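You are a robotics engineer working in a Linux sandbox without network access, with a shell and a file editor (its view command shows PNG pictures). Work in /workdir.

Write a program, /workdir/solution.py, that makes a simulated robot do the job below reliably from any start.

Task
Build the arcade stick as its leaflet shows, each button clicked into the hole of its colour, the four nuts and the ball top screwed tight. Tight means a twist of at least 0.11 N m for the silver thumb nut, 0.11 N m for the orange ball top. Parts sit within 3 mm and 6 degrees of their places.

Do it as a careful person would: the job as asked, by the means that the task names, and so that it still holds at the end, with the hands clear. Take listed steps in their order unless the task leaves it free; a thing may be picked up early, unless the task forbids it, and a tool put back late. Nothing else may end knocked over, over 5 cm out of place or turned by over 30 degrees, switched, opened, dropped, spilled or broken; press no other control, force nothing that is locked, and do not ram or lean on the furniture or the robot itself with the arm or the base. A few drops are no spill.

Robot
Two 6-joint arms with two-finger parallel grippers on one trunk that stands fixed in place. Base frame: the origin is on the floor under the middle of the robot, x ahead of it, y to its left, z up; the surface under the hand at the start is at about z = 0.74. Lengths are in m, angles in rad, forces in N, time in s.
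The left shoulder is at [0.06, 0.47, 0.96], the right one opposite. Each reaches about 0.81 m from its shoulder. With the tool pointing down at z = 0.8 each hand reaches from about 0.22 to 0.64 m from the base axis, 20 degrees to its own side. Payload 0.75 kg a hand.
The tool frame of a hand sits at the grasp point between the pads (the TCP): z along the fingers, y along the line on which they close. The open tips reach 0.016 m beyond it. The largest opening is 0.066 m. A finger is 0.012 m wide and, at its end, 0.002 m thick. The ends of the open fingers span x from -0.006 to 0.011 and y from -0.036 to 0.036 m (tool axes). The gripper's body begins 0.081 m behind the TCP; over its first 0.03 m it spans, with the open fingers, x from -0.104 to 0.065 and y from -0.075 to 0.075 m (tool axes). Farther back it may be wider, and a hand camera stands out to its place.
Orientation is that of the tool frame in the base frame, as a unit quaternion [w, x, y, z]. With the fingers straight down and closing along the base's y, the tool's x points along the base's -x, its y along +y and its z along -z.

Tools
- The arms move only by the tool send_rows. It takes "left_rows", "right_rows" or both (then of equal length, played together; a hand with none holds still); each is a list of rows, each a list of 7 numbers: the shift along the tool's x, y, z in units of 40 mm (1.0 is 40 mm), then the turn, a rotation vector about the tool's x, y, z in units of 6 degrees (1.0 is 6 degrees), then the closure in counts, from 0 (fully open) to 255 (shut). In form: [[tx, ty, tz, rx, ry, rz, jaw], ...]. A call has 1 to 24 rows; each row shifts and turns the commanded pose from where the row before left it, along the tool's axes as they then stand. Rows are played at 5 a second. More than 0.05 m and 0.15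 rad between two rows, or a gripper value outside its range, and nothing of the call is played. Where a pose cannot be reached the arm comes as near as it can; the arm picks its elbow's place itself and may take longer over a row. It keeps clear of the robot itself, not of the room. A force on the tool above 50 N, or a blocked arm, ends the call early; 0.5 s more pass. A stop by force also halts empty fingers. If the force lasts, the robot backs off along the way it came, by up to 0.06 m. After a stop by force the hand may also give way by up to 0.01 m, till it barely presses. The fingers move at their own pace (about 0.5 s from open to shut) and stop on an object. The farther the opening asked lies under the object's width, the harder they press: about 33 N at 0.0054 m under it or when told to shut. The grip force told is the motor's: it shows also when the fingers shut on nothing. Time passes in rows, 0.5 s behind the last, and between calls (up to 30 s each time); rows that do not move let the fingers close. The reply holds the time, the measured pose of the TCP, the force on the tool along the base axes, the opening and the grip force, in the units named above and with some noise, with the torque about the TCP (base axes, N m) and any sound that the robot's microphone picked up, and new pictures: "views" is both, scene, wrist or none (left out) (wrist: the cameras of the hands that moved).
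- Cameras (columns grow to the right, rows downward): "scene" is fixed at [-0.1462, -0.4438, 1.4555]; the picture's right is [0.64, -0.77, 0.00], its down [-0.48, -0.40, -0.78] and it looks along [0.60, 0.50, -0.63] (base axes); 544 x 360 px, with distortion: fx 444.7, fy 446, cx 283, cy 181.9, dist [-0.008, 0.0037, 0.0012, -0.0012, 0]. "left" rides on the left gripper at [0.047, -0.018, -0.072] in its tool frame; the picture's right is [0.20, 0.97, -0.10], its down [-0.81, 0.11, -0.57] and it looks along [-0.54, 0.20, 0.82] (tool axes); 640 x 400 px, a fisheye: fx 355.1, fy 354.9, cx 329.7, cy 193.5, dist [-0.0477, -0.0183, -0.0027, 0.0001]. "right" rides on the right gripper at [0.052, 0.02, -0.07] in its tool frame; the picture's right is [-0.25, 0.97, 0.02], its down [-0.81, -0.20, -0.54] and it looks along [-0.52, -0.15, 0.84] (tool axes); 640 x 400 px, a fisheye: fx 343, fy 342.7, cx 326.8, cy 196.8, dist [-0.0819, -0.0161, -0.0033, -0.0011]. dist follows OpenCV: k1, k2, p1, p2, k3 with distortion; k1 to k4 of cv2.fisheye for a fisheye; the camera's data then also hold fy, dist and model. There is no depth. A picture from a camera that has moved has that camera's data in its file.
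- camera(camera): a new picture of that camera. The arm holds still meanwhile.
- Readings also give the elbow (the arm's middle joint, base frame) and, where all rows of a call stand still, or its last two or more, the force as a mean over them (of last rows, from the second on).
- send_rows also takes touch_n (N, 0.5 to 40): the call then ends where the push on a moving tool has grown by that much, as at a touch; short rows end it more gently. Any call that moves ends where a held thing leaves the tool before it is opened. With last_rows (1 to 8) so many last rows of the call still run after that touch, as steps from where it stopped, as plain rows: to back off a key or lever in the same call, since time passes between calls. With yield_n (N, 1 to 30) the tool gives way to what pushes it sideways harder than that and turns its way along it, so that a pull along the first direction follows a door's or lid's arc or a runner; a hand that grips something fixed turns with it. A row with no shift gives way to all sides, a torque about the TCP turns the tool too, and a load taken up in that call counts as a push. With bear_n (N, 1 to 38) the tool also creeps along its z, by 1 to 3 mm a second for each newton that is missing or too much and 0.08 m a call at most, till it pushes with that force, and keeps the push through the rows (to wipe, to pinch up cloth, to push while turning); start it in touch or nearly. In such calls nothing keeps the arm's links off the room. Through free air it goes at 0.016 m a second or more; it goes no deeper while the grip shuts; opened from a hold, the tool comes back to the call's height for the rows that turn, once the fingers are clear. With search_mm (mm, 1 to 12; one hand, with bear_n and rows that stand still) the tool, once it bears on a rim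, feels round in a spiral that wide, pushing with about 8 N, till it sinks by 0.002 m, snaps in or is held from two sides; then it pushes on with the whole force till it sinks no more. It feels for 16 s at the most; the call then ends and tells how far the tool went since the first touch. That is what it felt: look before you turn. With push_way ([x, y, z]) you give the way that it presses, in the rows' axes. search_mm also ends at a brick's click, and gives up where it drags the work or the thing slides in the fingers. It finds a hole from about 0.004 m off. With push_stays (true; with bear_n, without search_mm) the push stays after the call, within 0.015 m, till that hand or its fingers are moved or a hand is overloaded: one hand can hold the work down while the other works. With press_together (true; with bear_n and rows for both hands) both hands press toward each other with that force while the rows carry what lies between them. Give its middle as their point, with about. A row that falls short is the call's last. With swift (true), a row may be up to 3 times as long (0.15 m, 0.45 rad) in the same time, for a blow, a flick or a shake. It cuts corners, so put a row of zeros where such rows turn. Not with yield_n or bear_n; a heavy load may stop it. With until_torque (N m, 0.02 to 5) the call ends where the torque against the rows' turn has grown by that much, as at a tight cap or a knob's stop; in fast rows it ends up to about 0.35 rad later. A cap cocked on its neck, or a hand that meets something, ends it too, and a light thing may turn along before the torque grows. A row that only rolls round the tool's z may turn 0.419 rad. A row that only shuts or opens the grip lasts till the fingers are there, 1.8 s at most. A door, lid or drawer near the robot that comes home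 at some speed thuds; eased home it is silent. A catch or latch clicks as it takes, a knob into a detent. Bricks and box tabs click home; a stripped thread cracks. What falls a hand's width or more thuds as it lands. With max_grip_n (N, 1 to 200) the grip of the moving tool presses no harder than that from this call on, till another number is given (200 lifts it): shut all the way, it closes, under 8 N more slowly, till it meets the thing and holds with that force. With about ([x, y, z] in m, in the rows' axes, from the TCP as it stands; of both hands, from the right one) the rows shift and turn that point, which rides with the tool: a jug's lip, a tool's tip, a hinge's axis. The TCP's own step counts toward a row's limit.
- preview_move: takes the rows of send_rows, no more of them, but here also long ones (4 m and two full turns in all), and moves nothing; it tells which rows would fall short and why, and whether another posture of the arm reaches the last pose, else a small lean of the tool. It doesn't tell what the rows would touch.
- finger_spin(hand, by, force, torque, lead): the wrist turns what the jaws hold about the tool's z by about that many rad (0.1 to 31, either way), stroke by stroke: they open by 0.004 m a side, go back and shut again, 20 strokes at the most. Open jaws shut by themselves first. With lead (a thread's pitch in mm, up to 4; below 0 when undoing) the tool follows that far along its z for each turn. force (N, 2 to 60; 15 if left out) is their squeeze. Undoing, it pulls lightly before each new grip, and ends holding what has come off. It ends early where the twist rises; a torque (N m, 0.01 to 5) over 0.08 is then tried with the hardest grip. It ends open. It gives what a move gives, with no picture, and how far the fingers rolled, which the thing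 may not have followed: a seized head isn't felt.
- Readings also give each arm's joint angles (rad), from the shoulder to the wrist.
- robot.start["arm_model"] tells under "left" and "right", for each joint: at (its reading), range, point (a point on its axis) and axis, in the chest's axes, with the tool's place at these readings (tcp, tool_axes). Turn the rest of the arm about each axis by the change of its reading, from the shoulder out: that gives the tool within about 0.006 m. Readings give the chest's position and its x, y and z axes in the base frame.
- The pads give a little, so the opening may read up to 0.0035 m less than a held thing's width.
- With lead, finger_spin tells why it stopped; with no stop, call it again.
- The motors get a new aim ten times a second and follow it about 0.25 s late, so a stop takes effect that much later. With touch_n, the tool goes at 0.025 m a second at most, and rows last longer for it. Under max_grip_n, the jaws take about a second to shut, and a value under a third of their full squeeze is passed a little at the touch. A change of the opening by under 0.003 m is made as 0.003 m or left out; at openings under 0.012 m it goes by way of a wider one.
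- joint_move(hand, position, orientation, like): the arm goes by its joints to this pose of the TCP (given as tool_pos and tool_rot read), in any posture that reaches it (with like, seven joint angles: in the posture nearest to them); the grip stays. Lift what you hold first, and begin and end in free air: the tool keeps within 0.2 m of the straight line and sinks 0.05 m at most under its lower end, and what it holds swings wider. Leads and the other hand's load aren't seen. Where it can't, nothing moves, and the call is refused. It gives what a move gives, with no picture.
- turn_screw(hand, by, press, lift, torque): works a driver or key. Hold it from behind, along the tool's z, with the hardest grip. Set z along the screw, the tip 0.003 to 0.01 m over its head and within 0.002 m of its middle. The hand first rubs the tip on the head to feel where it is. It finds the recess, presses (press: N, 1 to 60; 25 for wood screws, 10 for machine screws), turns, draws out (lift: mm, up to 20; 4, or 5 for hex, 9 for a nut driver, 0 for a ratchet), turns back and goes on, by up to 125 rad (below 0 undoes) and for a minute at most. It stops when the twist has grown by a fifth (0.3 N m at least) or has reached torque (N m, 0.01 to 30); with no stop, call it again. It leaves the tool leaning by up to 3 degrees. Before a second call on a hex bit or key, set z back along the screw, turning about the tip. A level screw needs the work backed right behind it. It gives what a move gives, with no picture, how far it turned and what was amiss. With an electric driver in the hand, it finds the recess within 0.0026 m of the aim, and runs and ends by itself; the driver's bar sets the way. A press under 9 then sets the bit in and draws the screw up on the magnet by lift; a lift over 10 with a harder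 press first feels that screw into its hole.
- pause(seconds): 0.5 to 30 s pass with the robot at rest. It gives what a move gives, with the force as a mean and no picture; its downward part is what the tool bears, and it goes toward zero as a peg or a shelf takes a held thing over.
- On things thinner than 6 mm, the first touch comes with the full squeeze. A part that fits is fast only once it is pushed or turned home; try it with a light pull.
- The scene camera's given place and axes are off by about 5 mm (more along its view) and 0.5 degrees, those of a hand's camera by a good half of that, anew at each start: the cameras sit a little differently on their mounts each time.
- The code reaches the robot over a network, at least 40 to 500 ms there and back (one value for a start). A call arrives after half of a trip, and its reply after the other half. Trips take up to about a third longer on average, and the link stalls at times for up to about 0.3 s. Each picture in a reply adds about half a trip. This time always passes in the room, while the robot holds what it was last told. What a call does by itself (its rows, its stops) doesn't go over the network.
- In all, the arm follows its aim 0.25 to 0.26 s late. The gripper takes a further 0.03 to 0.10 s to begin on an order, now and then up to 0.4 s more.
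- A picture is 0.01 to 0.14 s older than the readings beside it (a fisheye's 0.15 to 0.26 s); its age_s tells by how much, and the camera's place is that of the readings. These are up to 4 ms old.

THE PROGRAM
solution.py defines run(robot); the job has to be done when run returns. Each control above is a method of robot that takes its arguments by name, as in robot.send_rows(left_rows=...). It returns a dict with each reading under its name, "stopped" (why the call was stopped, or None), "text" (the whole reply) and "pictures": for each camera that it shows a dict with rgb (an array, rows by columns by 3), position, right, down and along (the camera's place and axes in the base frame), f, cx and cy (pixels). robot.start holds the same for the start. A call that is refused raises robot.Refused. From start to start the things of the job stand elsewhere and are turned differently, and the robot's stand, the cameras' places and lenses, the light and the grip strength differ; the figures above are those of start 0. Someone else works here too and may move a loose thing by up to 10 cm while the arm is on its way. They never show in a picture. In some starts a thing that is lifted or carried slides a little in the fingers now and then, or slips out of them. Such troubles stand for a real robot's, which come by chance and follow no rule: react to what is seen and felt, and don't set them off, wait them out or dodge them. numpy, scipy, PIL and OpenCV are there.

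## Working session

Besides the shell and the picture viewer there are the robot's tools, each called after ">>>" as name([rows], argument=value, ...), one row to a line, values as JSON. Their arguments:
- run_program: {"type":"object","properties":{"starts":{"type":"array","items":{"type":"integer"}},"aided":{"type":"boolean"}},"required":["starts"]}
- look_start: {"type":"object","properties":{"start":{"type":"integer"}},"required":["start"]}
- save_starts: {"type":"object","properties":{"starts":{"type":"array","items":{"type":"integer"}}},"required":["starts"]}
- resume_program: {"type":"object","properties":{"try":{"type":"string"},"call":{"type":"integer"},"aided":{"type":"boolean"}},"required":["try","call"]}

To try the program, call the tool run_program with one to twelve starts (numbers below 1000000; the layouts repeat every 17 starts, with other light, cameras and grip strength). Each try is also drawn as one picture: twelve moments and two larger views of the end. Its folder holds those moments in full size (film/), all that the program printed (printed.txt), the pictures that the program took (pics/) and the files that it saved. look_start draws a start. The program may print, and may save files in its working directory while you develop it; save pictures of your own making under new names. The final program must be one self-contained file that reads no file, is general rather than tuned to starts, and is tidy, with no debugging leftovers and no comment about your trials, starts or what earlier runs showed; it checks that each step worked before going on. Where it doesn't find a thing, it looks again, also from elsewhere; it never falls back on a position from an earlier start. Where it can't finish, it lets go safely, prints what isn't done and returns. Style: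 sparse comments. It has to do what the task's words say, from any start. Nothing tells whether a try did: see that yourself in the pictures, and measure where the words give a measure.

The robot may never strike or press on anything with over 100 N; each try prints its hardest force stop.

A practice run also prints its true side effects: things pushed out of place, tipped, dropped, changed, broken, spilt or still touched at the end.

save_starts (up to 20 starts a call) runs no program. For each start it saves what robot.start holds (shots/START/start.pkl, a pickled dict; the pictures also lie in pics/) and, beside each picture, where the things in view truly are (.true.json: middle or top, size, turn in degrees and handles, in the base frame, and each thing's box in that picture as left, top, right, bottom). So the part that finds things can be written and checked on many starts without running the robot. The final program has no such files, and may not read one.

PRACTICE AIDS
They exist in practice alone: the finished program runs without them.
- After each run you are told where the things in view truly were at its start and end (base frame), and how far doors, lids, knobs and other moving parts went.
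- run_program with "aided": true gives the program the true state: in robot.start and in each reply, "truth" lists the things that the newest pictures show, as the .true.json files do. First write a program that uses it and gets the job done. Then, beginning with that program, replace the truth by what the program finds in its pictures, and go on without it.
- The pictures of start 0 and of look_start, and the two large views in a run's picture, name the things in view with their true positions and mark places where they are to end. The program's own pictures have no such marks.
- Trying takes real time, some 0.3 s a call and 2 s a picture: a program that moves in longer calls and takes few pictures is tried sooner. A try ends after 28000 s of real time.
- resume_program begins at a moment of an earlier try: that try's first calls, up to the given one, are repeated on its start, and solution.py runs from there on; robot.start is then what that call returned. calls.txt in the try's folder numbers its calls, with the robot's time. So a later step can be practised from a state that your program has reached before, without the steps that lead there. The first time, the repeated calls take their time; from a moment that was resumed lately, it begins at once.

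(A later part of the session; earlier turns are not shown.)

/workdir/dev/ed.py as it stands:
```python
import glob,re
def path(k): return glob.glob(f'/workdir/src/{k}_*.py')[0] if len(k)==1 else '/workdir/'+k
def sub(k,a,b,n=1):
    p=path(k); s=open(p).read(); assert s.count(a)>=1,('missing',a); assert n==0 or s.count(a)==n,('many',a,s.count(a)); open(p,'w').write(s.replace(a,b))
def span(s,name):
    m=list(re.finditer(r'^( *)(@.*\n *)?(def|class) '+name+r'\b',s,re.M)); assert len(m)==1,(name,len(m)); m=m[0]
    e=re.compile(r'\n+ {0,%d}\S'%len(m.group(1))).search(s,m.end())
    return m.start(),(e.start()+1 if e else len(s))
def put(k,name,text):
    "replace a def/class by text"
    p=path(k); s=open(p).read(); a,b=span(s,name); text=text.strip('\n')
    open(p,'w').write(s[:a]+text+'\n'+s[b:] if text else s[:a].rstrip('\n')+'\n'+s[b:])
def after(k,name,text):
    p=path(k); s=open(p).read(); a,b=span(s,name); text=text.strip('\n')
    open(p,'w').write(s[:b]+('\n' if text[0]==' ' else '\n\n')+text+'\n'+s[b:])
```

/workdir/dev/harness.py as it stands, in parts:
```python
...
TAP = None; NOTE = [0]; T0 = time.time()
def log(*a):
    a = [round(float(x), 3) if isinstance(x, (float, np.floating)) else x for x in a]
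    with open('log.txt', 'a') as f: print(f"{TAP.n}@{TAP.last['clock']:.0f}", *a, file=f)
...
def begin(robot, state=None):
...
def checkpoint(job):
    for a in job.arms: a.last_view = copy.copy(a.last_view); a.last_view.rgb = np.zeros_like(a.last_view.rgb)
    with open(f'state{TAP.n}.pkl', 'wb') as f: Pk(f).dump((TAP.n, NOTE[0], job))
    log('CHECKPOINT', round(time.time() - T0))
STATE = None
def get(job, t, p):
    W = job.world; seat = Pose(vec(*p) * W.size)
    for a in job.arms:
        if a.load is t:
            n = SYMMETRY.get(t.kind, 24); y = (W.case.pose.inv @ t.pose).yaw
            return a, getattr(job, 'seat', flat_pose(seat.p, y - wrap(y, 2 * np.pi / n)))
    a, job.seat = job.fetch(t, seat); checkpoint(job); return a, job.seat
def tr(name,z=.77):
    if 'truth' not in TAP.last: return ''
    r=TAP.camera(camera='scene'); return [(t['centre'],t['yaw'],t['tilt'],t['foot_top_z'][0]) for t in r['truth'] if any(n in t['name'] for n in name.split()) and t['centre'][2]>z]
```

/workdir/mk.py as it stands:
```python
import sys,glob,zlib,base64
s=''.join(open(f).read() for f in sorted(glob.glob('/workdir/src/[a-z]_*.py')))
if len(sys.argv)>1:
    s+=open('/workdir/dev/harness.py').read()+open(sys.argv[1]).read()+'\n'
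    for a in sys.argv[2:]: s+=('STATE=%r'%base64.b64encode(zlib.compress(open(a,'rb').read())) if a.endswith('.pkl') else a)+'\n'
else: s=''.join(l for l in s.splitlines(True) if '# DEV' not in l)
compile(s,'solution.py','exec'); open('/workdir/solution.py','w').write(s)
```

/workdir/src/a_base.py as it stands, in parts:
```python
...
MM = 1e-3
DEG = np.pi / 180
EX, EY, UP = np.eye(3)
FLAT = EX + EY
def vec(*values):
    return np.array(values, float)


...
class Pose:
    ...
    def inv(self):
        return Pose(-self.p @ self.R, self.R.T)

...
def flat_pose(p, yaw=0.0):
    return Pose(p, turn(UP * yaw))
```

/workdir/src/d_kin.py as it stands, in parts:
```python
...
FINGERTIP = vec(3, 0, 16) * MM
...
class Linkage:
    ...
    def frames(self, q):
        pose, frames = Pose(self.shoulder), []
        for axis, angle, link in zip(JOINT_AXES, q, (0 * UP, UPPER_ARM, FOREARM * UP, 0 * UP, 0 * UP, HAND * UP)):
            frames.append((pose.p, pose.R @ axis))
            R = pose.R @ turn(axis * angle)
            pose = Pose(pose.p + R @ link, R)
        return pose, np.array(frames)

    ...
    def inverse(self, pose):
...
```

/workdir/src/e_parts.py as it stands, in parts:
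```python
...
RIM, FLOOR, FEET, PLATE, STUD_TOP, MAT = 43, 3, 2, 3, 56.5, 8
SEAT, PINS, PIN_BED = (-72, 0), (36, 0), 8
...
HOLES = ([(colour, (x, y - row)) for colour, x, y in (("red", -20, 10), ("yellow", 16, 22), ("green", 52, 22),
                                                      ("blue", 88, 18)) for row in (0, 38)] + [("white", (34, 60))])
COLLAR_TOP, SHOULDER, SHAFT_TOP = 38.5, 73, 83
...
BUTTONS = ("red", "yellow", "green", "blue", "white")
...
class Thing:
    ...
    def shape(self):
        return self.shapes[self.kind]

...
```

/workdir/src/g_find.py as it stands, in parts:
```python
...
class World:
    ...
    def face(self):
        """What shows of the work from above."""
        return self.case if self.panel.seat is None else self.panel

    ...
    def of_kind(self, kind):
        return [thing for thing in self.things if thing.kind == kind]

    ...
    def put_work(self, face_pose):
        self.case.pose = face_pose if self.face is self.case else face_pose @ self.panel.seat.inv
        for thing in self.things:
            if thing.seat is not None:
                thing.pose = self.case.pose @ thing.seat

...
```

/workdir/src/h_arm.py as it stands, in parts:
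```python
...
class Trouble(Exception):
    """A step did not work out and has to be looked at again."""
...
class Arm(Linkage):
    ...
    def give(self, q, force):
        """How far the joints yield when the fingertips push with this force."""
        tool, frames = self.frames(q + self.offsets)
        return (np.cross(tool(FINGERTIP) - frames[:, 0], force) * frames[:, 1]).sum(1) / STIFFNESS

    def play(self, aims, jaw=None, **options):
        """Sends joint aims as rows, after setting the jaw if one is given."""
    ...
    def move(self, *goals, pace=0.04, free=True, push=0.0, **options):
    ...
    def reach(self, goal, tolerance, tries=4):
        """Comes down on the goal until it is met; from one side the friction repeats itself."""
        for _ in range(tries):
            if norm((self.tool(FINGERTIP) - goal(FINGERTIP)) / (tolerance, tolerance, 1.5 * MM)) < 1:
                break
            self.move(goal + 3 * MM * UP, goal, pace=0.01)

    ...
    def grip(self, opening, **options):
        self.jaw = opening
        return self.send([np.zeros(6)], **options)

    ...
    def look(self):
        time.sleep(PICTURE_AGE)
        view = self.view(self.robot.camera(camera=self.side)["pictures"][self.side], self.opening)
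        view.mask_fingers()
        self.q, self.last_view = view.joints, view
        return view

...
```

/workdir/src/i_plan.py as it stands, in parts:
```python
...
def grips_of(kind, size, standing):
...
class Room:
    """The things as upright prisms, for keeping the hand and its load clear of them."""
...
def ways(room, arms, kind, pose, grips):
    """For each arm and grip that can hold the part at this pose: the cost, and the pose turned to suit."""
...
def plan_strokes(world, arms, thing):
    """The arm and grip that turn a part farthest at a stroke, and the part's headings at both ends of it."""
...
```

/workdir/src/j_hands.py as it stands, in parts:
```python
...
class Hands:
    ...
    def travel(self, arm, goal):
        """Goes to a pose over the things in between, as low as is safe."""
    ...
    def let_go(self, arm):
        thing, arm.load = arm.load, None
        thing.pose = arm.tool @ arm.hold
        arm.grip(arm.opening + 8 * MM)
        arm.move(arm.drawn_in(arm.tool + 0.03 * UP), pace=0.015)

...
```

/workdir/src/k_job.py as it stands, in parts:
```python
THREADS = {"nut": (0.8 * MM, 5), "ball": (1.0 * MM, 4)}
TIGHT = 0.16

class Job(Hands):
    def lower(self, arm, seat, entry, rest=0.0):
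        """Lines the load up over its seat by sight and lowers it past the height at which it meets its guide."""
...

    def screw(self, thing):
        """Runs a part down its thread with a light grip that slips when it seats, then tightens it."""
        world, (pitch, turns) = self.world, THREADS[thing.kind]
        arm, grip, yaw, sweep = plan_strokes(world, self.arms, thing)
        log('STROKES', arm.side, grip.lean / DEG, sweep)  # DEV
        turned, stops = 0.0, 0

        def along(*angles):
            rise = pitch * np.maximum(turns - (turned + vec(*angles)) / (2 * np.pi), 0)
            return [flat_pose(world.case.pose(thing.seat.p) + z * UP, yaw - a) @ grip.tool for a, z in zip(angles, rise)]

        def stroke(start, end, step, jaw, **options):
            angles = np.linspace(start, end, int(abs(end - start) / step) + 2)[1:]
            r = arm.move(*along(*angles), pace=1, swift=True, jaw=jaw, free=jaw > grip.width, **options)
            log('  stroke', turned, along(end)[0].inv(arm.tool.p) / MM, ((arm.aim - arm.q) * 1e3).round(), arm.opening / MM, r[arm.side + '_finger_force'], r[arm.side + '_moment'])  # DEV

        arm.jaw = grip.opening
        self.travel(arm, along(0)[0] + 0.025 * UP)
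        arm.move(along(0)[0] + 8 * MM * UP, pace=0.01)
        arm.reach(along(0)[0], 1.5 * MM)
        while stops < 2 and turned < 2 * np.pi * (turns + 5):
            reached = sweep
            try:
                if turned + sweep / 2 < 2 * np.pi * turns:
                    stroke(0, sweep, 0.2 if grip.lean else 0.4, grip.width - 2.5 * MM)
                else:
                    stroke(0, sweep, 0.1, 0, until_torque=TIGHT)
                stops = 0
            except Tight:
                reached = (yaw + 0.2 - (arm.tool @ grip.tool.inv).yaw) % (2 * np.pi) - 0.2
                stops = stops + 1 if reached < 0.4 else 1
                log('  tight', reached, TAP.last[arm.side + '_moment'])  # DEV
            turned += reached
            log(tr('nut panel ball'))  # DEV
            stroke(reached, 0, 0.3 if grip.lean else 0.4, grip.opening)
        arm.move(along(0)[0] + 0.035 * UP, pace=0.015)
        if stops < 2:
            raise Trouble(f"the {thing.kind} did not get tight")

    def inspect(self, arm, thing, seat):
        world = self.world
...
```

```bash
cd /workdir && cut -c1-260 runs/029_start114/log.txt | tail -60; ls runs/029_start114 runs/029_start114/film | head -50; ls /tmp/b1*.pkl
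```

```text
191@401    #31 work panel 0.81/0.90 [-0.21  0.51  0.05] [-0.1  0.   0.1]
191@401    #32 inspect nut 0.79/1.00 [ 0.12 -0.2  -1.04] [-0.1 -0.  -0. ]
191@401 LEG nut left 24 True [369.21 191.56 737.12] [540.22  32.67 784.65]
194@408    #33 refind nut 0.56/1.00 [ 0.   -0.3  -0.08] [ 0.2 -0.  -1.4] 0.556
200@417 gripped nut 16.7 18.328 [0.33 0.48 1.82]
202@419    #34 hold nut 0.61/0.69 [ 0.19  1.04 -0.13] [-0.1  0.   0. ] 0.614 0.625
202@419 CHECKPOINT 22
204@423    #35 hold nut 0.61/0.72 [ 0.36  0.05 -0.12] [-0.   0.  -0.7] 0.608 0.369
204@423    #36 work panel 0.88/0.49 [-0.9  -0.59 -0.09] [-0.1  0.2  0. ]
207@430   at [-0.39  0.26  2.65]
208@431   at [-0.93  0.23 -1.56]
209@437   at [ 0.91 -0.38 -2.04]
210@438   at [ 1.19  0.04 -5.36]
214@444    #37 work panel 0.90/0.42 [-0.03  0.37  0.1 ] [ 0.1 -0.  -0. ]
214@444    #38 inspect nut 0.53/1.00 [-0.18  0.3   4.15] [-0.1 -0.2 -0. ]
214@444 CHECKPOINT 53
214@444 STROKES left 32.0 1.676
221@457   stroke 0.0 [ 0.04 -0.54 -0.81] [  7. -16. -16. -12.  -3.  10.] 17.3 7.1 [0.09, -0.12, 0.09]
222@457 [([0.488, 0.142, 0.783], -94.0, 0, 0.781), ([0.431, 0.252, 0.791], 44.0, 0, 0.784), ([0.543, 0.033, 0.795], -70.0, 0, 0.788)]
223@460   stroke 1.676 [-2.13 -0.81 -3.04] [ -5. -13. -18.   2.   0.  -7.] 32.3 0.0 [-0.02, -0.06, -0.1]
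224@464   stroke 1.676 [-3.85 -0.33 -2.46] [  8. -15.   0.  -8. -14.  16.] 17.2 6.9 [0.03, -0.03, 0.11]
225@464 [([0.488, 0.142, 0.783], -94.0, 0, 0.781), ([0.431, 0.252, 0.791], 44.0, 0, 0.784), ([0.543, 0.033, 0.795], -158.0, 0, 0.788)]
226@467   stroke 3.351 [ 0.02 -1.01 -0.61] [ -7. -13. -15.  16.   2. -14.] 32.1 0.2 [-0.08, 0.02, -0.09]
227@470   stroke 3.351 [-1.16 -1.47 -0.15] [  8. -13.  -9.  -1.  -7.  -1.] 17.3 8.8 [-0.05, -0.11, 0.0]
228@470 [([0.487, 0.142, 0.783], -94.0, 0, 0.781), ([0.431, 0.252, 0.791], 44.0, 0, 0.784), ([0.543, 0.032, 0.795], 110.0, 0, 0.788)]
229@473   stroke 5.027 [-0.04  0.01 -0.79] [ -5. -12. -18.   5.   1.  -3.] 32.1 0.1 [-0.01, 0.03, -0.1]
230@476   stroke 5.027 [-1.57 -1.06  0.39] [ 11. -13. -10. -11.  -3.  14.] 17.7 8.4 [-0.05, -0.05, 0.11]
231@476 [([0.487, 0.142, 0.783], -94.0, 0, 0.781), ([0.431, 0.252, 0.791], 44.0, 0, 0.784), ([0.543, 0.032, 0.795], 16.0, 0, 0.788)]
232@480   stroke 6.702 [-0.24 -0.12  0.2 ] [ -6. -15. -11.  12.  -3.  -9.] 32.6 0.0 [-0.09, 0.02, -0.04]
233@483   stroke 6.702 [-2.39 -2.99  1.6 ] [ 13. -15.  -6.  -6.  -7.   6.] 18.0 11.3 [0.04, -0.15, 0.1]
234@483 [([0.486, 0.142, 0.783], -94.0, 0, 0.781), ([0.431, 0.252, 0.791], 44.0, 0, 0.784), ([0.541, 0.032, 0.794], -81.0, 0, 0.788)]
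235@486   stroke 8.378 [ 0.95 -0.59 -0.09] [ -3. -17.  -9.   8.  -5.  -8.] 32.0 0.0 [0.03, -0.06, -0.11]
236@489   stroke 8.378 [-2.76 -3.47  2.03] [ 17. -13. -13.  -6.  -1.   7.] 17.9 8.4 [0.04, -0.19, 0.12]
237@489 [([0.486, 0.142, 0.783], -94.0, 0, 0.781), ([0.431, 0.252, 0.791], 44.0, 0, 0.784), ([0.54, 0.031, 0.794], -167.0, 0, 0.787)]
238@492   stroke 10.053 [-0.48 -0.09 -0.26] [ -3. -14. -15.   3.  -0.  -6.] 32.8 0.0 [0.01, -0.03, -0.12]
239@495   stroke 10.053 [-4.5  -5.31  2.89] [ 19. -16.  -8.  -4.  -7.  16.] 18.0 11.7 [0.03, -0.14, 0.1]
240@495 [([0.485, 0.141, 0.783], -95.0, 0, 0.781), ([0.431, 0.253, 0.791], 43.0, 0, 0.784), ([0.538, 0.031, 0.794], 127.0, 0, 0.787)]
241@498   stroke 11.729 [-0.17  0.49  0.55] [ -6. -10. -22.  10.   7.  -9.] 32.0 0.1 [-0.06, 0.06, -0.08]
242@501   stroke 11.729 [-5.1  -7.03  4.  ] [ 21. -15. -11.  -6.  -5.  13.] 17.5 9.6 [-0.02, 0.0, 0.14]
243@501 [([0.484, 0.142, 0.783], -95.0, 0, 0.781), ([0.431, 0.254, 0.791], 43.0, 0, 0.784), ([0.537, 0.031, 0.794], 59.0, 0, 0.787)]
244@504   stroke 13.404 [0.91 0.18 0.66] [ -6. -18.  -8.  14.  -6. -12.] 32.5 0.0 [-0.08, 0.01, -0.12]
245@507   stroke 13.404 [-6.12 -9.43  4.96] [ 25. -14. -14.   1.  -7.   8.] 17.9 11.6 [-0.11, -0.1, 0.16]
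246@507 [([0.482, 0.143, 0.783], -96.0, 0, 0.781), ([0.43, 0.255, 0.791], 42.0, 0, 0.784), ([0.534, 0.032, 0.794], -8.0, 0, 0.787)]
247@510   stroke 15.08 [-1.07 -0.29  0.26] [ -5. -18.  -9.   6.  -1.  -4.] 32.8 0.1 [-0.07, 0.04, -0.1]
248@513   stroke 15.08 [-8.02 -9.54  4.41] [ 26. -16.  -9.  -3.  -7.  14.] 17.2 7.8 [-0.03, -0.05, 0.18]
249@513 [([0.482, 0.143, 0.783], -96.0, 0, 0.781), ([0.43, 0.255, 0.791], 42.0, 0, 0.784), ([0.534, 0.032, 0.794], -65.0, 0, 0.787)]
250@516   stroke 16.755 [ 0.83  0.09 -0.4 ] [ -6. -11. -23.  10.   8.  -8.] 32.1 0.1 [-0.1, 0.03, -0.04]
251@520   stroke 16.755 [ -8.55 -11.68   6.16] [ 29. -16. -10.  -3. -10.  18.] 17.0 7.4 [-0.04, -0.04, 0.17]
252@520 [([0.481, 0.143, 0.783], -96.0, 0, 0.781), ([0.43, 0.256, 0.791], 42.0, 0, 0.784), ([0.532, 0.031, 0.794], -124.0, 0, 0.787)]
253@523   stroke 18.431 [-0.87 -0.58  0.68] [ -5. -28.  11.  11. -16. -15.] 32.0 0.0 [-0.01, 0.02, -0.05]
254@526   stroke 18.431 [ -7.95 -17.15   9.52] [ 37. -17. -18.  -1. -10.  12.] 16.5 4.2 [-0.14, 0.01, 0.27]
255@526 [([0.478, 0.144, 0.783], -97.0, 0, 0.781), ([0.429, 0.258, 0.791], 41.0, 0, 0.784), ([0.526, 0.031, 0.793], -169.0, 0, 0.787)]
256@529   stroke 20.106 [ 0.23  0.46 -1.27] [ -5. -14. -13.  11.  -2. -13.] 32.5 0.0 [-0.06, 0.02, -0.08]
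257@533       >> send_rows stopped in row 11 (left hand): the held thing left the tool; the commanded pose is now the measured one
257@533 TROUBLE the left arm: stopped in row 11 (left hand): the held thing left the tool; the commanded pose is now the measured one
runs/029_start114:
calls.pkl
calls.txt
film
film.png
log.txt
n031.jpg
n032.jpg
n033.jpg
n034.jpg
n035.jpg
n036.jpg
n037.jpg
n038.jpg
notes.pkl
pics
printed.txt
solution.py
state202.pkl
state214.pkl

runs/029_start114/film:
00_394s.png
01_394s.png
02_439s.png
03_458s.png
04_470s.png
05_477s.png
06_489s.png
07_495s.png
08_507s.png
09_514s.png
10_526s.png
11_533s.png
/tmp/b102.pkl
/tmp/b103.pkl
/tmp/b104.pkl
/tmp/b105.pkl
/tmp/b106.pkl
/tmp/b107.pkl
/tmp/b108.pkl
/tmp/b109.pkl
/tmp/b110.pkl
/tmp/b111.pkl
/tmp/b112.pkl
/tmp/b113.pkl
/tmp/b114.pkl
/tmp/b115.pkl
/tmp/b117.pkl
/tmp/b118.pkl
```

View /workdir/start0/pics/000_scene.png

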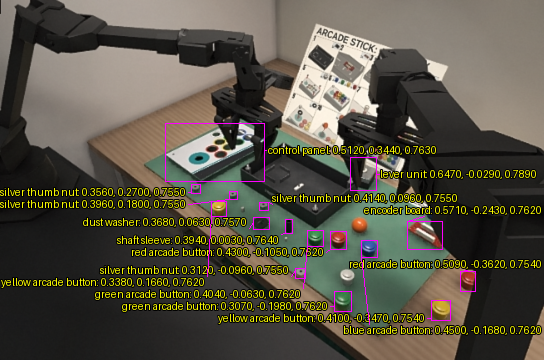

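```bash
cd /workdir && cat > dev/x6.py <<'EOF'
def run(robot):
    job=begin(robot,STATE); W=job.world; t=W.of_kind('nut')[1]
    try:
        room=Room(W,t); found=ways(room,job.arms,'nut',W.case.pose@t.seat,grips_of('nut',W.size,True))
        (arm,grip),(cost,pose)=min(found.items(),key=lambda kv:kv[1][0])
        goal=pose@grip.tool+1.5*MM*UP; log(arm.side,grip.lean/DEG,arm.inverse(goal))
        arm.jaw=grip.opening; job.travel(arm,goal+0.025*UP); arm.move(goal+8*MM*UP,pace=.01); arm.reach(goal,1.0*MM)
        arm.grip(grip.width+4*MM); arm.look(); log(arm.opening/MM,goal.inv(arm.tool.p)/MM,tr('nut panel'))
        tool,fr=arm.frames(arm.q+arm.offsets); J=np.cross(fr[:,1],tool(FINGERTIP)-fr[:,0])@tool.R; log(J/MM)
        mid=arm.aim.copy(); mid[[0,3,4]]=(arm.q+arm.lag[:,0])[[0,3,4]]
        def aim(x,F):
            a=mid+arm.give(arm.q,tool.R[:,1]*F); a[4]+=x*MM/J[4,0]; return a
        for F in (1,1,1.5,1.5,2,2,2.5,2.5):
            arm.play([aim(x*6,f*F) for x,f in ((-1,0),(-1,1),(-1,1),(1,1),(1,1),(1,-1),(1,-1),(-1,-1),(-1,-1),(-1,0))][::-1])
            log(F,goal.inv(arm.tool.p)/MM,tr('nut panel'))
        arm.look()
    except Trouble as e: log('TROUBLE',e)
EOF
python3 mk.py dev/x6.py runs/029_start114/state214.pkl
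```

```text
(no output)
```

>>> resume_program(try="029_start114", call=214, aided=true)

```text
start 114: the program ran to its end; ended at 480 s after 23 calls; force stops 0; side effects: as nut3 is still touched; picture: runs/030_start114/film.png
truly, at the start (base frame, m): encoder board middle [0.546, -0.156, 0.751], turned 141.0 degrees; lever unit middle [0.618, 0.128, 0.778], turned 22.0 degrees; control panel middle [0.475, 0.399, 0.753], turned -1.0 degrees; shaft sleeve middle [0.326, 0.293, 0.753], turned -112.0 degrees; dust washer middle [0.342, 0.127, 0.747], turned 68.0 degrees; silver thumb nut middle [0.305, 0.205, 0.745], turned 75.0 degrees; silver thumb nut middle [0.306, 0.287, 0.745], turned 176.0 degrees; silver thumb nut middle [0.389, 0.292, 0.745], turned 10.0 degrees; silver thumb nut middle [0.372, 0.191, 0.745], turned 100.0 degrees; red arcade button middle [0.35, 0.018, 0.752], turned 96.0 degrees; red arcade button middle [0.287, -0.045, 0.752], turned -160.0 degrees; yellow arcade button middle [0.381, -0.058, 0.752], turned -25.0 degrees; yellow arcade button middle [0.409, -0.007, 0.752], turned 107.0 degrees; green arcade button middle [0.454, -0.084, 0.752], turned -5.0 degrees; green arcade button middle [0.296, 0.043, 0.752], turned 129.0 degrees; blue arcade button middle [0.364, -0.194, 0.752], turned -173.0 degrees
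truly, at the end (base frame, m): encoder board middle [0.492, 0.105, 0.753], turned -91.0 degrees; lever unit middle [0.494, 0.21, 0.783], turned 89.0 degrees; control panel middle [0.493, 0.14, 0.783], turned -91.0 degrees; shaft sleeve middle [0.326, 0.293, 0.753], turned -112.0 degrees; dust washer middle [0.342, 0.127, 0.747], turned 68.0 degrees; silver thumb nut middle [0.305, 0.205, 0.745], turned 75.0 degrees; silver thumb nut middle [0.306, 0.287, 0.745], turned 176.0 degrees; silver thumb nut middle [0.432, 0.248, 0.791], turned 47.0 degrees; silver thumb nut middle [0.553, 0.034, 0.795], turned 27.0 degrees; red arcade button middle [0.35, 0.018, 0.752], turned 96.0 degrees; red arcade button middle [0.287, -0.045, 0.752], turned -160.0 degrees; yellow arcade button middle [0.381, -0.058, 0.752], turned -25.0 degrees; yellow arcade button middle [0.409, -0.007, 0.752], turned 107.0 degrees; green arcade button middle [0.454, -0.084, 0.752], turned -5.0 degrees; green arcade button middle [0.296, 0.043, 0.752], turned 129.0 degrees; blue arcade button middle [0.364, -0.194, 0.752], turned -173.0 degrees
```

```bash
cd /workdir && cut -c1-260 runs/030_start114/log.txt; ls runs/030_start114/pics | tail -5
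```

```text
214@444 left 24.0 [-0.72  0.96  0.92 -0.07  0.85  0.16]
220@452 21.8 [ 0.51 -0.05  0.41] [([0.488, 0.142, 0.783], -94.0, 0, 0.781), ([0.431, 0.252, 0.791], 44.0, 0, 0.784), ([0.543, 0.033, 0.795], 22.0, 0, 0.789)]
220@452 [[ 67.53 646.11 -31.68]
 [416.4  -20.75 526.91]
 [412.84 -37.56 221.45]
 [ 27.42 161.68  -0.38]
 [212.88 -36.56  -2.96]
 [ -0.     3.    -0.  ]]
222@456 1 [-0.54  1.74  3.93] [([0.488, 0.142, 0.783], -94.0, 0, 0.781), ([0.431, 0.252, 0.791], 44.0, 0, 0.784), ([0.544, 0.033, 0.795], 25.0, 0, 0.789)]
224@459 1 [0.38 1.61 3.72] [([0.488, 0.142, 0.783], -94.0, 0, 0.781), ([0.431, 0.252, 0.791], 44.0, 0, 0.784), ([0.544, 0.033, 0.795], 25.0, 0, 0.789)]
226@462 1.5 [-1.    1.64  3.6 ] [([0.488, 0.142, 0.783], -93.0, 0, 0.781), ([0.431, 0.252, 0.791], 45.0, 0, 0.784), ([0.544, 0.033, 0.795], 25.0, 0, 0.789)]
228@465 1.5 [-1.72  1.81  3.77] [([0.488, 0.142, 0.783], -93.0, 0, 0.781), ([0.431, 0.252, 0.791], 45.0, 0, 0.784), ([0.544, 0.033, 0.795], 25.0, 0, 0.789)]
230@468 2 [-0.49  1.63  4.98] [([0.488, 0.142, 0.783], -93.0, 0, 0.781), ([0.431, 0.251, 0.791], 45.0, 0, 0.784), ([0.545, 0.033, 0.795], 25.0, 0, 0.789)]
232@472 2 [-1.72  1.22  3.82] [([0.488, 0.142, 0.783], -93.0, 0, 0.781), ([0.431, 0.251, 0.791], 45.0, 0, 0.784), ([0.544, 0.032, 0.795], 25.0, 0, 0.789)]
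234@475 2.5 [2.37 4.93 3.91] [([0.49, 0.14, 0.783], -92.0, 0, 0.781), ([0.431, 0.249, 0.791], 46.0, 0, 0.784), ([0.548, 0.032, 0.795], 26.0, 0, 0.789)]
236@478 2.5 [3.46 9.22 3.31] [([0.493, 0.14, 0.783], -91.0, 0, 0.781), ([0.432, 0.248, 0.791], 47.0, 0, 0.784), ([0.553, 0.034, 0.795], 27.0, 0, 0.789)]
280_scene.png
282_scene.json
282_scene.png
283_left.json
283_left.png
```

```bash
cd /workdir
cat > /tmp/e.py <<'EOF'
import sys; sys.path.insert(0,'/workdir/dev')
from ed import *
put('k','screw','''
    def screw(self, thing):
        """Runs a part down its thread with a light grip that slips when it seats, then tightens it."""
        world, (pitch, turns) = self.world, THREADS[thing.kind]
        arm, grip, yaw, sweep = plan_strokes(world, self.arms, thing)
        log('STROKES', arm.side, grip.lean / DEG, sweep)  # DEV
        turned, stops = 0.0, 0

        def along(*angles):
            rise = pitch * np.maximum(turns - (turned + vec(*angles)) / (2 * np.pi), 0)
            return [flat_pose(world.case.pose(thing.seat.p) + z * UP, yaw - a) @ grip.tool for a, z in zip(angles, rise)]

        def stroke(start, end, step, **options):
            angles = np.linspace(start, end, int(abs(end - start) / step) + 2)[1:]
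            arm.move(*along(*angles), pace=1, swift=True, **options)
            log('  stroke', turned, along(end)[0].inv(arm.tool.p) / MM, ((arm.aim - arm.q) * 1e3).round(), arm.opening / MM, TAP.last[arm.side + '_finger_force'], TAP.last[arm.side + '_moment'])  # DEV

        def follow():
            """The case creeps on the mat; the part is always midway between the pads."""
            across = arm.tool.R[:, 1] * FLAT
            world.put_work(world.face.pose + across * (across @ (arm.tool(grip.pad) - thing.pose.p)))
            log('     felt', thing.pose.p / MM, (arm.tool(grip.pad) - along(0)[0](grip.pad)) / MM, tr('nut ball')[-1:])  # DEV

        arm.jaw = grip.opening
        self.travel(arm, along(0)[0] + 0.025 * UP)
        arm.move(along(0)[0] + 8 * MM * UP, pace=0.01)
        arm.reach(along(0)[0], 1.5 * MM)
        while stops < 2 and turned < 2 * np.pi * (turns + 5):
            running, reached = turned + sweep / 2 < 2 * np.pi * turns, sweep
            arm.grip(grip.width - 3 * MM if running else 0)
            follow()
            try:
                if running:
                    stroke(0, sweep, 0.2 if grip.lean else 0.4, free=False)
                else:
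                    stroke(0, sweep, 0.1, free=False, until_torque=TIGHT)
                stops = 0
            except Tight:
                reached = (yaw + 0.2 - (arm.tool @ grip.tool.inv).yaw) % (2 * np.pi) - 0.2
                stops = stops + 1 if reached < 0.4 else 1
                log('  tight', reached, TAP.last[arm.side + '_moment'])  # DEV
            follow()
            turned += reached
            stroke(reached, 0, 0.3 if grip.lean else 0.4, jaw=grip.opening)
        arm.move(along(0)[0] + 0.035 * UP, pace=0.015)
        if stops < 2:
            raise Trouble(f"the {thing.kind} did not get tight")
''')
EOF
python3 /tmp/e.py; cat > dev/x5.py <<'EOF'
def run(robot):
    job=begin(robot,STATE); W=job.world; arm=job.arms[0]; t=W.of_kind('nut')[1]
    try:
        job.screw(t); job.inspect(arm,t,t.seat); checkpoint(job)
    except Trouble as e: log('TROUBLE',e)
EOF
python3 mk.py dev/x5.py runs/029_start114/state214.pkl
```

```text
(no output)
```

>>> resume_program(try="029_start114", call=214, aided=true)

```text
start 114: the program ran to its end; ended at 635 s after 129 calls; force stops 0; side effects: none; picture: runs/031_start114/film.png
truly, at the start (base frame, m): encoder board middle [0.546, -0.156, 0.751], turned 141.0 degrees; lever unit middle [0.618, 0.128, 0.778], turned 22.0 degrees; control panel middle [0.475, 0.399, 0.753], turned -1.0 degrees; shaft sleeve middle [0.326, 0.293, 0.753], turned -112.0 degrees; dust washer middle [0.342, 0.127, 0.747], turned 68.0 degrees; silver thumb nut middle [0.305, 0.205, 0.745], turned 75.0 degrees; silver thumb nut middle [0.306, 0.287, 0.745], turned 176.0 degrees; silver thumb nut middle [0.389, 0.292, 0.745], turned 10.0 degrees; silver thumb nut middle [0.372, 0.191, 0.745], turned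 100.0 degrees; red arcade button middle [0.35, 0.018, 0.752], turned 96.0 degrees; red arcade button middle [0.287, -0.045, 0.752], turned -160.0 degrees; yellow arcade button middle [0.381, -0.058, 0.752], turned -25.0 degrees; yellow arcade button middle [0.409, -0.007, 0.752], turned 107.0 degrees; green arcade button middle [0.454, -0.084, 0.752], turned -5.0 degrees; green arcade button middle [0.296, 0.043, 0.752], turned 129.0 degrees; blue arcade button middle [0.364, -0.194, 0.752], turned -173.0 degrees
truly, at the end (base frame, m): encoder board middle [0.475, 0.107, 0.753], turned -97.0 degrees; lever unit middle [0.489, 0.21, 0.783], turned 83.0 degrees; control panel middle [0.48, 0.141, 0.783], turned -97.0 degrees; shaft sleeve middle [0.326, 0.293, 0.753], turned -112.0 degrees; dust washer middle [0.342, 0.127, 0.747], turned 68.0 degrees; silver thumb nut middle [0.305, 0.205, 0.745], turned 75.0 degrees; silver thumb nut middle [0.306, 0.287, 0.745], turned 176.0 degrees; silver thumb nut middle [0.431, 0.254, 0.791], turned 41.0 degrees; silver thumb nut middle [0.529, 0.029, 0.791], turned 55.0 degrees; red arcade button middle [0.35, 0.018, 0.752], turned 96.0 degrees; red arcade button middle [0.287, -0.045, 0.752], turned -160.0 degrees; yellow arcade button middle [0.381, -0.058, 0.752], turned -25.0 degrees; yellow arcade button middle [0.409, -0.007, 0.752], turned 107.0 degrees; green arcade button middle [0.454, -0.084, 0.752], turned -5.0 degrees; green arcade button middle [0.296, 0.043, 0.752], turned 129.0 degrees; blue arcade button middle [0.364, -0.194, 0.752], turned -173.0 degrees
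```

```bash
cd /workdir && cut -c1-200 runs/031_start114/log.txt
```

```text
214@444 STROKES left 32.0 1.676
220@452      felt [539.37  32.13 784.51] [-0.4   0.26 -1.5 ] [([0.543, 0.033, 0.795], 22.0, 0, 0.789)]
221@455   stroke 0.0 [ 1.02 -0.82  1.  ] [  4. -15. -11.  -6.  -6.   4.] 17.3 11.4 [0.04, -0.16, 0.12]
222@455      felt [538.55  32.14 784.51] [ 0.    0.44 -1.64] [([0.543, 0.032, 0.795], -72.0, 0, 0.788)]
223@458   stroke 1.676 [ 1.71 -0.67 -0.12] [ -7.  -8. -26.  11.   9.  -6.] 32.3 0.1 [0.0, 0.03, -0.13]
225@459      felt [538.55  32.08 784.51] [-1.31 -0.14 -0.75] [([0.543, 0.032, 0.795], -71.0, 0, 0.788)]
226@462   stroke 1.676 [ 1.82 -0.09  0.18] [  4. -15.  -9. -11.  -9.   7.] 17.7 11.1 [0.09, -0.13, 0.09]
227@462      felt [538.43  32.08 784.51] [ 0.02  1.63 -1.39] [([0.543, 0.032, 0.795], -166.0, 0, 0.788)]
228@465   stroke 3.351 [ 0.26 -0.01  0.08] [ -5. -10. -23.   3.   5.  -3.] 32.6 0.0 [0.01, -0.02, -0.08]
230@467      felt [538.44  31.99 784.51] [-0.04 -0.    0.1 ] [([0.543, 0.032, 0.795], -166.0, 0, 0.788)]
231@470   stroke 3.351 [ 0.4  -0.02 -0.39] [  5. -12. -15.  -8.  -4.   6.] 17.9 13.7 [0.0, -0.14, 0.09]
232@470      felt [538.43  31.99 784.51] [ 0.    0.64 -0.12] [([0.543, 0.032, 0.795], 98.0, 0, 0.788)]
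233@473   stroke 5.027 [ 0.57 -0.17  0.01] [ -5. -13. -18.   7.   0. -10.] 32.0 0.2 [-0.05, 0.04, -0.1]
235@474      felt [538.43  31.92 784.51] [-0.19 -0.02 -0.39] [([0.543, 0.032, 0.795], 98.0, 0, 0.788)]
236@477   stroke 5.027 [ 0.55 -0.13  0.13] [  7. -12. -18.  -8.  -0.   4.] 18.0 14.5 [0.04, -0.18, 0.08]
237@477      felt [538.35  31.92 784.51] [ 0.    0.51 -0.64] [([0.543, 0.032, 0.795], 1.0, 0, 0.788)]
238@480   stroke 6.702 [0.5  0.07 0.18] [ -5.  -8. -29.   6.   9.   0.] 32.1 0.1 [-0.1, 0.05, -0.03]
240@481      felt [538.34  31.97 784.51] [-0.07 -0.01 -0.44] [([0.543, 0.032, 0.795], 0.0, 0, 0.788)]
241@484   stroke 6.702 [0.69 0.06 0.22] [  5. -13. -17.  -6.  -1.   4.] 17.9 14.5 [0.06, -0.18, 0.09]
242@484      felt [538.41  31.97 784.51] [ 0.01  0.56 -0.79] [([0.543, 0.032, 0.794], -98.0, 0, 0.788)]
243@488   stroke 8.378 [-1.58  0.43  0.92] [ -7. -18.  -8.   9.  -5. -12.] 32.0 0.0 [0.03, 0.09, -0.04]
245@489      felt [538.39  32.1  784.51] [1.77 0.19 0.17] [([0.543, 0.032, 0.794], -100.0, 0, 0.788)]
246@492   stroke 8.378 [-1.75 -3.59  0.83] [ 10.  -9. -22.  -3.   1.  -2.] 17.3 11.3 [0.04, -0.13, 0.12]
247@492      felt [534.84  32.13 784.51] [-0.02 -1.86 -0.02] [([0.539, 0.032, 0.794], 162.0, 0, 0.787)]
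248@495   stroke 10.053 [1.16 0.62 0.14] [ -6. -10. -27.   4.   7.  -5.] 32.3 0.0 [-0.03, -0.03, -0.11]
250@496      felt [534.89  31.6  784.51] [-0.83 -0.09 -0.73] [([0.539, 0.032, 0.794], 161.0, 0, 0.787)]
251@499   stroke 10.053 [ 1.43 -0.5   0.29] [  4.  -9. -28.  -6.   6.  -3.] 17.2 8.2 [0.05, -0.16, 0.08]
252@499      felt [534.43  31.6  784.51] [ 0.01  1.15 -1.24] [([0.539, 0.032, 0.794], 66.0, 0, 0.787)]
253@502   stroke 11.729 [-0.56 -0.77 -0.23] [ -8. -16. -11.  14.  -2. -18.] 32.1 0.0 [-0.04, 0.04, -0.08]
255@503      felt [534.45  31.4  784.51] [1.72 0.18 1.08] [([0.539, 0.032, 0.794], 64.0, 0, 0.787)]
256@506   stroke 11.729 [-1.59 -1.06 -0.21] [  9. -11. -14. -10.   2.  11.] 17.7 11.2 [0.02, -0.15, 0.08]
257@506      felt [533.47  31.4  784.51] [ 0.   -1.09  0.76] [([0.538, 0.031, 0.794], -30.0, 0, 0.787)]
258@509   stroke 13.404 [-0.43  0.08 -0.1 ] [ -7. -15. -13.  11.  -1. -11.] 32.6 0.0 [-0.06, 0.0, -0.11]
260@510      felt [533.5   31.06 784.51] [0.6  0.07 0.27] [([0.538, 0.031, 0.794], -31.0, 0, 0.787)]
261@514   stroke 13.404 [-0.69 -1.59  0.07] [  7.  -6. -26.  -2.   9.  -3.] 18.0 12.1 [0.07, -0.12, 0.07]
262@514      felt [532.01  31.07 784.51] [-0.   -0.54  0.07] [([0.537, 0.031, 0.794], -127.0, 0, 0.787)]
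263@516   stroke 15.08 [ 1.38  0.09 -1.04] [ -5.  -9. -25.   7.   3.  -7.] 32.0 0.2 [-0.03, -0.04, -0.13]
265@517      felt [532.05  30.64 784.51] [-1.56 -0.17  0.15] [([0.537, 0.031, 0.794], -127.0, 0, 0.787)]
266@521   stroke 15.08 [ 1.58  0.23 -0.84] [  4. -10. -19.  -6.  -6.  -5.] 18.0 14.4 [0.06, -0.19, 0.08]
267@521      felt [532.29  30.63 784.51] [ 0.02  1.91 -0.37] [([0.537, 0.031, 0.793], 136.0, 0, 0.787)]
268@524   stroke 16.755 [-0.28 -0.24  0.59] [ -6. -14. -15.   9.  -1. -15.] 32.1 0.0 [0.01, 0.01, -0.09]
270@524      felt [532.31  30.52 784.51] [0.87 0.09 0.35] [([0.537, 0.031, 0.793], 135.0, 0, 0.787)]
271@528   stroke 16.755 [-1.14 -1.13  0.3 ] [ 10. -12. -15.  -9.  -1.   5.] 17.9 13.9 [0.07, -0.17, 0.1]
272@528      felt [531.23  30.53 784.51] [-0.   -1.01  0.1 ] [([0.536, 0.03, 0.793], 38.0, 0, 0.786)]
273@531   stroke 18.431 [ 0.3  -0.89  0.08] [ -6. -13. -18.  13.   5. -13.] 32.0 0.0 [-0.04, 0.02, -0.09]
275@532      felt [531.29  30.04 784.51] [ 0.57  0.06 -0.55] [([0.536, 0.03, 0.793], 38.0, 0, 0.786)]
276@535   stroke 18.431 [-0.34 -1.15  0.76] [  8. -15. -12.  -3.  -2.   2.] 17.5 11.3 [-0.11, -0.21, 0.11]
277@535      felt [530.15  30.04 784.51] [-0.   -0.58 -0.72] [([0.535, 0.03, 0.793], -61.0, 0, 0.786)]
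278@538   stroke 20.106 [-0.51  0.09 -0.35] [ -7. -14. -14.  15.   0. -20.] 32.5 0.0 [-0.05, 0.04, -0.11]
280@539      felt [530.17  29.87 784.51] [0.68 0.08 0.52] [([0.535, 0.03, 0.793], -60.0, 0, 0.786)]
281@542   stroke 20.106 [-0.56 -0.74 -0.31] [  6. -14.  -7.  -2.  -7.  -0.] 17.2 8.8 [0.0, -0.17, 0.07]
282@542      felt [529.43  29.87 784.51] [-0.   -0.19  0.31] [([0.534, 0.03, 0.793], -157.0, 0, 0.786)]
283@545   stroke 21.782 [1.42 0.68 0.41] [ -6. -10. -26.  11.   7. -13.] 32.1 0.1 [-0.07, 0.04, -0.09]
285@546      felt [529.45  29.71 784.51] [-0.04 -0.   -1.32] [([0.534, 0.03, 0.793], -157.0, 0, 0.786)]
286@550   stroke 21.782 [1.05 0.03 0.75] [  6. -19.  -6.  -9. -10.   5.] 17.3 10.4 [0.05, -0.18, 0.09]
287@550      felt [529.47  29.71 784.51] [ 0.    0.67 -1.46] [([0.534, 0.03, 0.793], 109.0, 0, 0.786)]
288@552   stroke 23.457 [-0.93  0.43  0.08] [ -7.  -8. -29.   9.  10. -13.] 32.1 0.0 [-0.07, 0.02, -0.05]
290@554      felt [529.44  29.98 784.51] [1.37 0.15 0.38] [([0.534, 0.03, 0.793], 112.0, 0, 0.786)]
291@557   stroke 23.457 [-1.19 -0.43  0.56] [  7. -16.  -8.  -7.  -5.   7.] 17.3 11.3 [0.08, -0.04, 0.06]
292@557      felt [528.99  29.98 784.51] [-0.01 -1.2  -0.09] [([0.534, 0.03, 0.792], 18.0, 0, 0.786)]
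293@560   stroke 25.133 [-0.34 -0.45  0.53] [ -7. -17. -10.  14.  -2. -15.] 32.5 0.1 [-0.06, 0.01, -0.06]
295@561      felt [529.04  29.54 784.51] [1.2  0.14 0.06] [([0.534, 0.03, 0.792], 18.0, 0, 0.786)]
296@564   stroke 25.133 [-0.52 -1.17  0.09] [  8. -13. -13.  -6.  -2.   4.] 17.9 11.9 [0.08, -0.14, 0.1]
297@564      felt [527.92  29.54 784.51] [-0.   -0.34 -0.06] [([0.533, 0.03, 0.792], -78.0, 0, 0.785)]
298@567   stroke 26.808 [-0.24 -0.68  0.27] [ -8. -17. -10.  17.   1. -21.] 32.8 0.1 [-0.07, 0.04, -0.08]
300@568      felt [527.96  29.22 784.51] [1.43 0.15 0.18] [([0.533, 0.029, 0.792], -80.0, 0, 0.785)]
301@571   stroke 26.808 [-1.16 -2.28  0.57] [  9. -16.  -6.  -6.  -5.   1.] 18.0 14.7 [-0.02, -0.23, 0.11]
302@571      felt [525.7   29.23 784.51] [-0.01 -1.13 -0.13] [([0.53, 0.029, 0.792], -176.0, 0, 0.785)]
303@574   stroke 28.484 [ 0.12  0.8  -1.77] [ -5.  -6. -30.   6.  10.  -8.] 32.0 0.0 [-0.07, 0.03, -0.11]
305@575      felt [525.74  28.84 784.51] [-0.46 -0.05  1.65] [([0.53, 0.029, 0.792], -178.0, 0, 0.785)]
306@578   stroke 28.484 [ 0.32  0.51 -1.49] [  2. -12. -12.  -2. -10.   0.] 18.0 15.2 [0.11, -0.11, 0.09]
307@578      felt [526.19  28.84 784.51] [0.01 1.13 0.86] [([0.531, 0.029, 0.792], 85.0, 0, 0.785)]
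308@581   stroke 30.159 [0.56 0.13 0.98] [ -7. -15. -15.  14.  -2. -15.] 32.0 0.1 [-0.05, 0.06, -0.12]
310@582      felt [526.21  28.71 784.51] [ 0.68  0.08 -1.28] [([0.531, 0.029, 0.792], 84.0, 0, 0.785)]
311@585   stroke 30.159 [ 0.07 -1.11  1.34] [  8. -14. -17.  -4.   2.  -3.] 17.7 11.1 [-0.04, -0.13, 0.1]
312@585      felt [525.16  28.71 784.51] [-0.   -0.54 -1.38] [([0.53, 0.029, 0.791], -15.0, 0, 0.785)]
313@588   stroke 31.835 [0.54 0.17 0.4 ] [ -5.  -6. -36.   3.  17.  -6.] 32.6 0.1 [-0.03, -0.02, -0.07]
315@589      felt [525.18  28.54 784.51] [-0.1  -0.01 -0.4 ] [([0.53, 0.029, 0.791], -15.0, 0, 0.785)]
316@596   stroke 31.835 [0.45 0.09 0.44] [  4. -14. -19.  -4.   2.  -7.] 16.7 29.8 [0.25, -0.23, 0.08]
317@596      felt [525.26  28.54 784.51] [ 0.    0.22 -0.63] [([0.53, 0.029, 0.791], -112.0, 0, 0.785)]
318@599   stroke 33.51 [-1.02  0.51 -0.11] [ -8.  -9. -26.   9.   8. -11.] 32.6 0.1 [-0.03, 0.02, -0.03]
320@600      felt [525.24  28.7  784.51] [0.84 0.09 0.65] [([0.53, 0.029, 0.791], -112.0, 0, 0.785)]
321@606   stroke 33.51 [-0.45 -0.02 -0.12] [  4. -13. -14.  -6.  -2.   4.] 16.8 30.0 [-0.05, 0.06, 0.06]
322@606      felt [525.22  28.7  784.51] [-0.   -0.22  0.31] [([0.53, 0.029, 0.791], 153.0, 0, 0.784)]
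323@609   stroke 35.186 [ 0.85 -0.34 -0.7 ] [ -6.  -6. -31.   8.  11.  -8.] 32.0 0.0 [-0.09, 0.06, -0.08]
325@610      felt [525.21  28.77 784.51] [-0.25 -0.03  0.28] [([0.53, 0.029, 0.791], 153.0, 0, 0.784)]
326@615   stroke 35.186 [-0.2   0.21  0.37] [  5. -15. -11.  -5.  -5.   2.] 16.8 30.2 [-0.08, -0.16, 0.25]
327@615      felt [525.41  28.77 784.51] [-0.   -0.27 -0.23] [([0.53, 0.029, 0.791], 64.0, 0, 0.784)]
328@618   stroke 36.861 [ 0.47 -0.22  0.34] [ -5. -12. -21.  11.   2. -13.] 32.8 0.1 [-0.04, 0.02, -0.13]
330@619      felt [525.43  28.55 784.51] [-0.05 -0.01 -0.54] [([0.53, 0.029, 0.791], 64.0, 0, 0.784)]
331@622       >> send_rows stopped in row 5 (left hand): the torque grew by the amount asked; the commanded pose is now the measured one
331@622   tight 0.344 [0.04, -0.02, -0.24]
332@622      felt [525.53  28.95 784.51] [ 0.02 -0.01 -0.36] [([0.529, 0.029, 0.791], 52.0, 0, 0.784)]
333@624   stroke 37.205 [2.74 0.22 1.36] [ -2. -13. -28.   5.   5.   7.] 32.6 0.1 [-0.04, 0.04, -0.08]
335@625      felt [525.58  28.53 784.51] [-1.75 -0.21 -2.35] [([0.529, 0.029, 0.791], 52.0, 0, 0.784)]
336@626       >> send_rows stopped in row 3 (left hand): the torque grew by the amount asked; the commanded pose is now the measured one
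336@626   tight 0.048 [-0.01, 0.14, -0.33]
337@626      felt [525.57  28.61 784.51] [-1.42 -0.08 -2.25] [([0.529, 0.029, 0.791], 55.0, 0, 0.784)]
338@628   stroke 37.253 [1.45 1.45 1.34] [ -1. -21. -18.   1. -11.  23.] 32.6 0.1 [0.07, 0.05, -0.06]
343@634    #39 work panel 0.84/0.70 [6.28 2.98 0.22] [-0.1 -0.1 -3.5]
343@634    #40 inspect nut 0.45/1.00 [-0.22  0.28 -0.18] [-0.1 -0.1  0. ]
343@634 CHECKPOINT 411
```

```bash
cd /workdir
cat > /tmp/e.py <<'EOF'
import sys; sys.path.insert(0,'/workdir/dev')
from ed import *
put('k','screw','''
    def screw(self, thing):
        """Runs a part down its thread with a light grip that slips if it seats, then tightens it step by step."""
        world, (pitch, turns) = self.world, THREADS[thing.kind]
        arm, grip, yaw, sweep = plan_strokes(world, self.arms, thing)
        log('STROKES', arm.side, grip.lean / DEG, sweep)  # DEV
        home, row = thing.pose.p, 0.2 if grip.lean else 0.4
        turned, idle, twists = 0.0, [], [0.0] * 3

        def frame(angle):
            rise = pitch * max(turns - (turned + angle) / (2 * np.pi), 0)
            return flat_pose(world.case.pose(thing.seat.p) + rise * UP, yaw - angle)

        def follow():
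            """The case creeps on the mat, but the part is always midway between the pads."""
            across = arm.tool.R[:, 1] * FLAT
            world.put_work(world.face.pose + across * (across @ (arm.tool(grip.pad) - thing.pose.p)))

        def swing(start, end, tool, step, back=0 * UP, **options):
            angles = np.linspace(start, end, int(abs(end - start) / step) + 2)[1:]
            reply = arm.move(*[frame(a) @ tool + back * a / sweep for a in angles], pace=1, swift=True, **options)
            log('  swing', turned, end, (frame(end) @ tool).inv(arm.tool.p) / MM, ((arm.aim - arm.q) * 1e3).round(), reply[arm.side + '_finger_force'], reply[arm.side + '_moment'], reply[arm.side + '_force'], (thing.pose.p - home)[:2] / MM)  # DEV
            return reply[arm.side + "_moment"][2]

        def tight():
            return min(twists[-2:]) > TIGHT or np.mean(twists[-3:]) > SLIPPING and min(twists[-3:]) > SLIPPING / 2

        arm.jaw = grip.opening
        self.travel(arm, frame(0) @ grip.tool + 0.025 * UP)
        arm.move(frame(0) @ grip.tool + 8 * MM * UP, pace=0.01)
        arm.reach(frame(0) @ grip.tool, 1.5 * MM)
        while not tight() and turned < 2 * np.pi * (turns + 3):
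            running, angle = turned + sweep / 2 < 2 * np.pi * turns, 0.0
            arm.grip(grip.width - 3 * MM if running else 0)
            follow()
            held, back = frame(0).inv @ arm.tool, 0.15 * (home - thing.pose.p) * FLAT
            if running:
                angle = sweep
                idle.append(swing(0, sweep, held, row, back, free=False))
            while angle < sweep - 0.1 and not tight():
                start, angle = angle, min(angle + (0.1 if twists[-1] > TIGHT else 0.42), sweep)
                twists.append(swing(start, angle, held, row, free=False) - np.median(idle))
            follow()
            turned += angle
            log(tr('nut ball'))  # DEV
            swing(angle, 0, grip.tool, row + 0.1, jaw=grip.opening)
        arm.move(frame(0) @ grip.tool + 0.035 * UP, pace=0.015)
        if not tight():
            raise Trouble(f"the {thing.kind} did not get tight")

    def press(self, arm, thing, force):
        top = thing.pose(2 * thing.shape.middle)
        goal = Pose(top - arm.tool.R @ FINGERTIP, arm.tool.R)
        arm.move(goal + 10 * MM * UP, jaw=4 * MM)
        arm.reach(goal + 4 * MM * UP, 2 * MM, 2)
        reply = arm.move(goal - 3 * MM * UP, pace=0.004, free=False, push=force)
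        log('pressed', force, (arm.tool(FINGERTIP) - self.world.case.pose(thing.seat.p)) / MM, reply[arm.side + '_force'], tr(thing.kind))  # DEV
        arm.move(goal + 15 * MM * UP, pace=0.01)
''')
sub('k','TIGHT = 0.16','TIGHT, SLIPPING = 0.18, 0.13')
EOF
python3 /tmp/e.py; cat > dev/x5.py <<'EOF'
def run(robot):
    job=begin(robot,STATE); W=job.world; top=RIM+PLATE
    try:
      for kind,p,entry,rest in [(HOLES[i][0],(*HOLES[i][1],top-20.3),20.3,12) for i in (1,6,8)]+[('sleeve',(*SEAT,FLOOR+COLLAR_TOP),34.5,20),('washer',(*SEAT,top),27.5,8),('ball',(*SEAT,FLOOR+SHOULDER),10,5)]:
        t=[t for t in W.of_kind(kind) if t.seat is None][0]
        arm,seat=get(job,t,p); job.lower(arm,seat,entry,rest); log(tr(kind)); job.let_go(arm); job.inspect(arm,t,seat); log(tr(kind)); checkpoint(job)
        if kind in BUTTONS:
            for f in (8,16,24,32):
                job.press(arm,t,f)
            job.inspect(arm,t,seat)
      job.screw(t); job.inspect(arm,t,t.seat); checkpoint(job)
    except Trouble as e: log('TROUBLE',e)
EOF
sed -i "s/def tr(name,z=.77)/def tr(name,z=.765)/" dev/harness.py
python3 mk.py dev/x5.py runs/031_start114/state343.pkl
```

```text
(no output)
```

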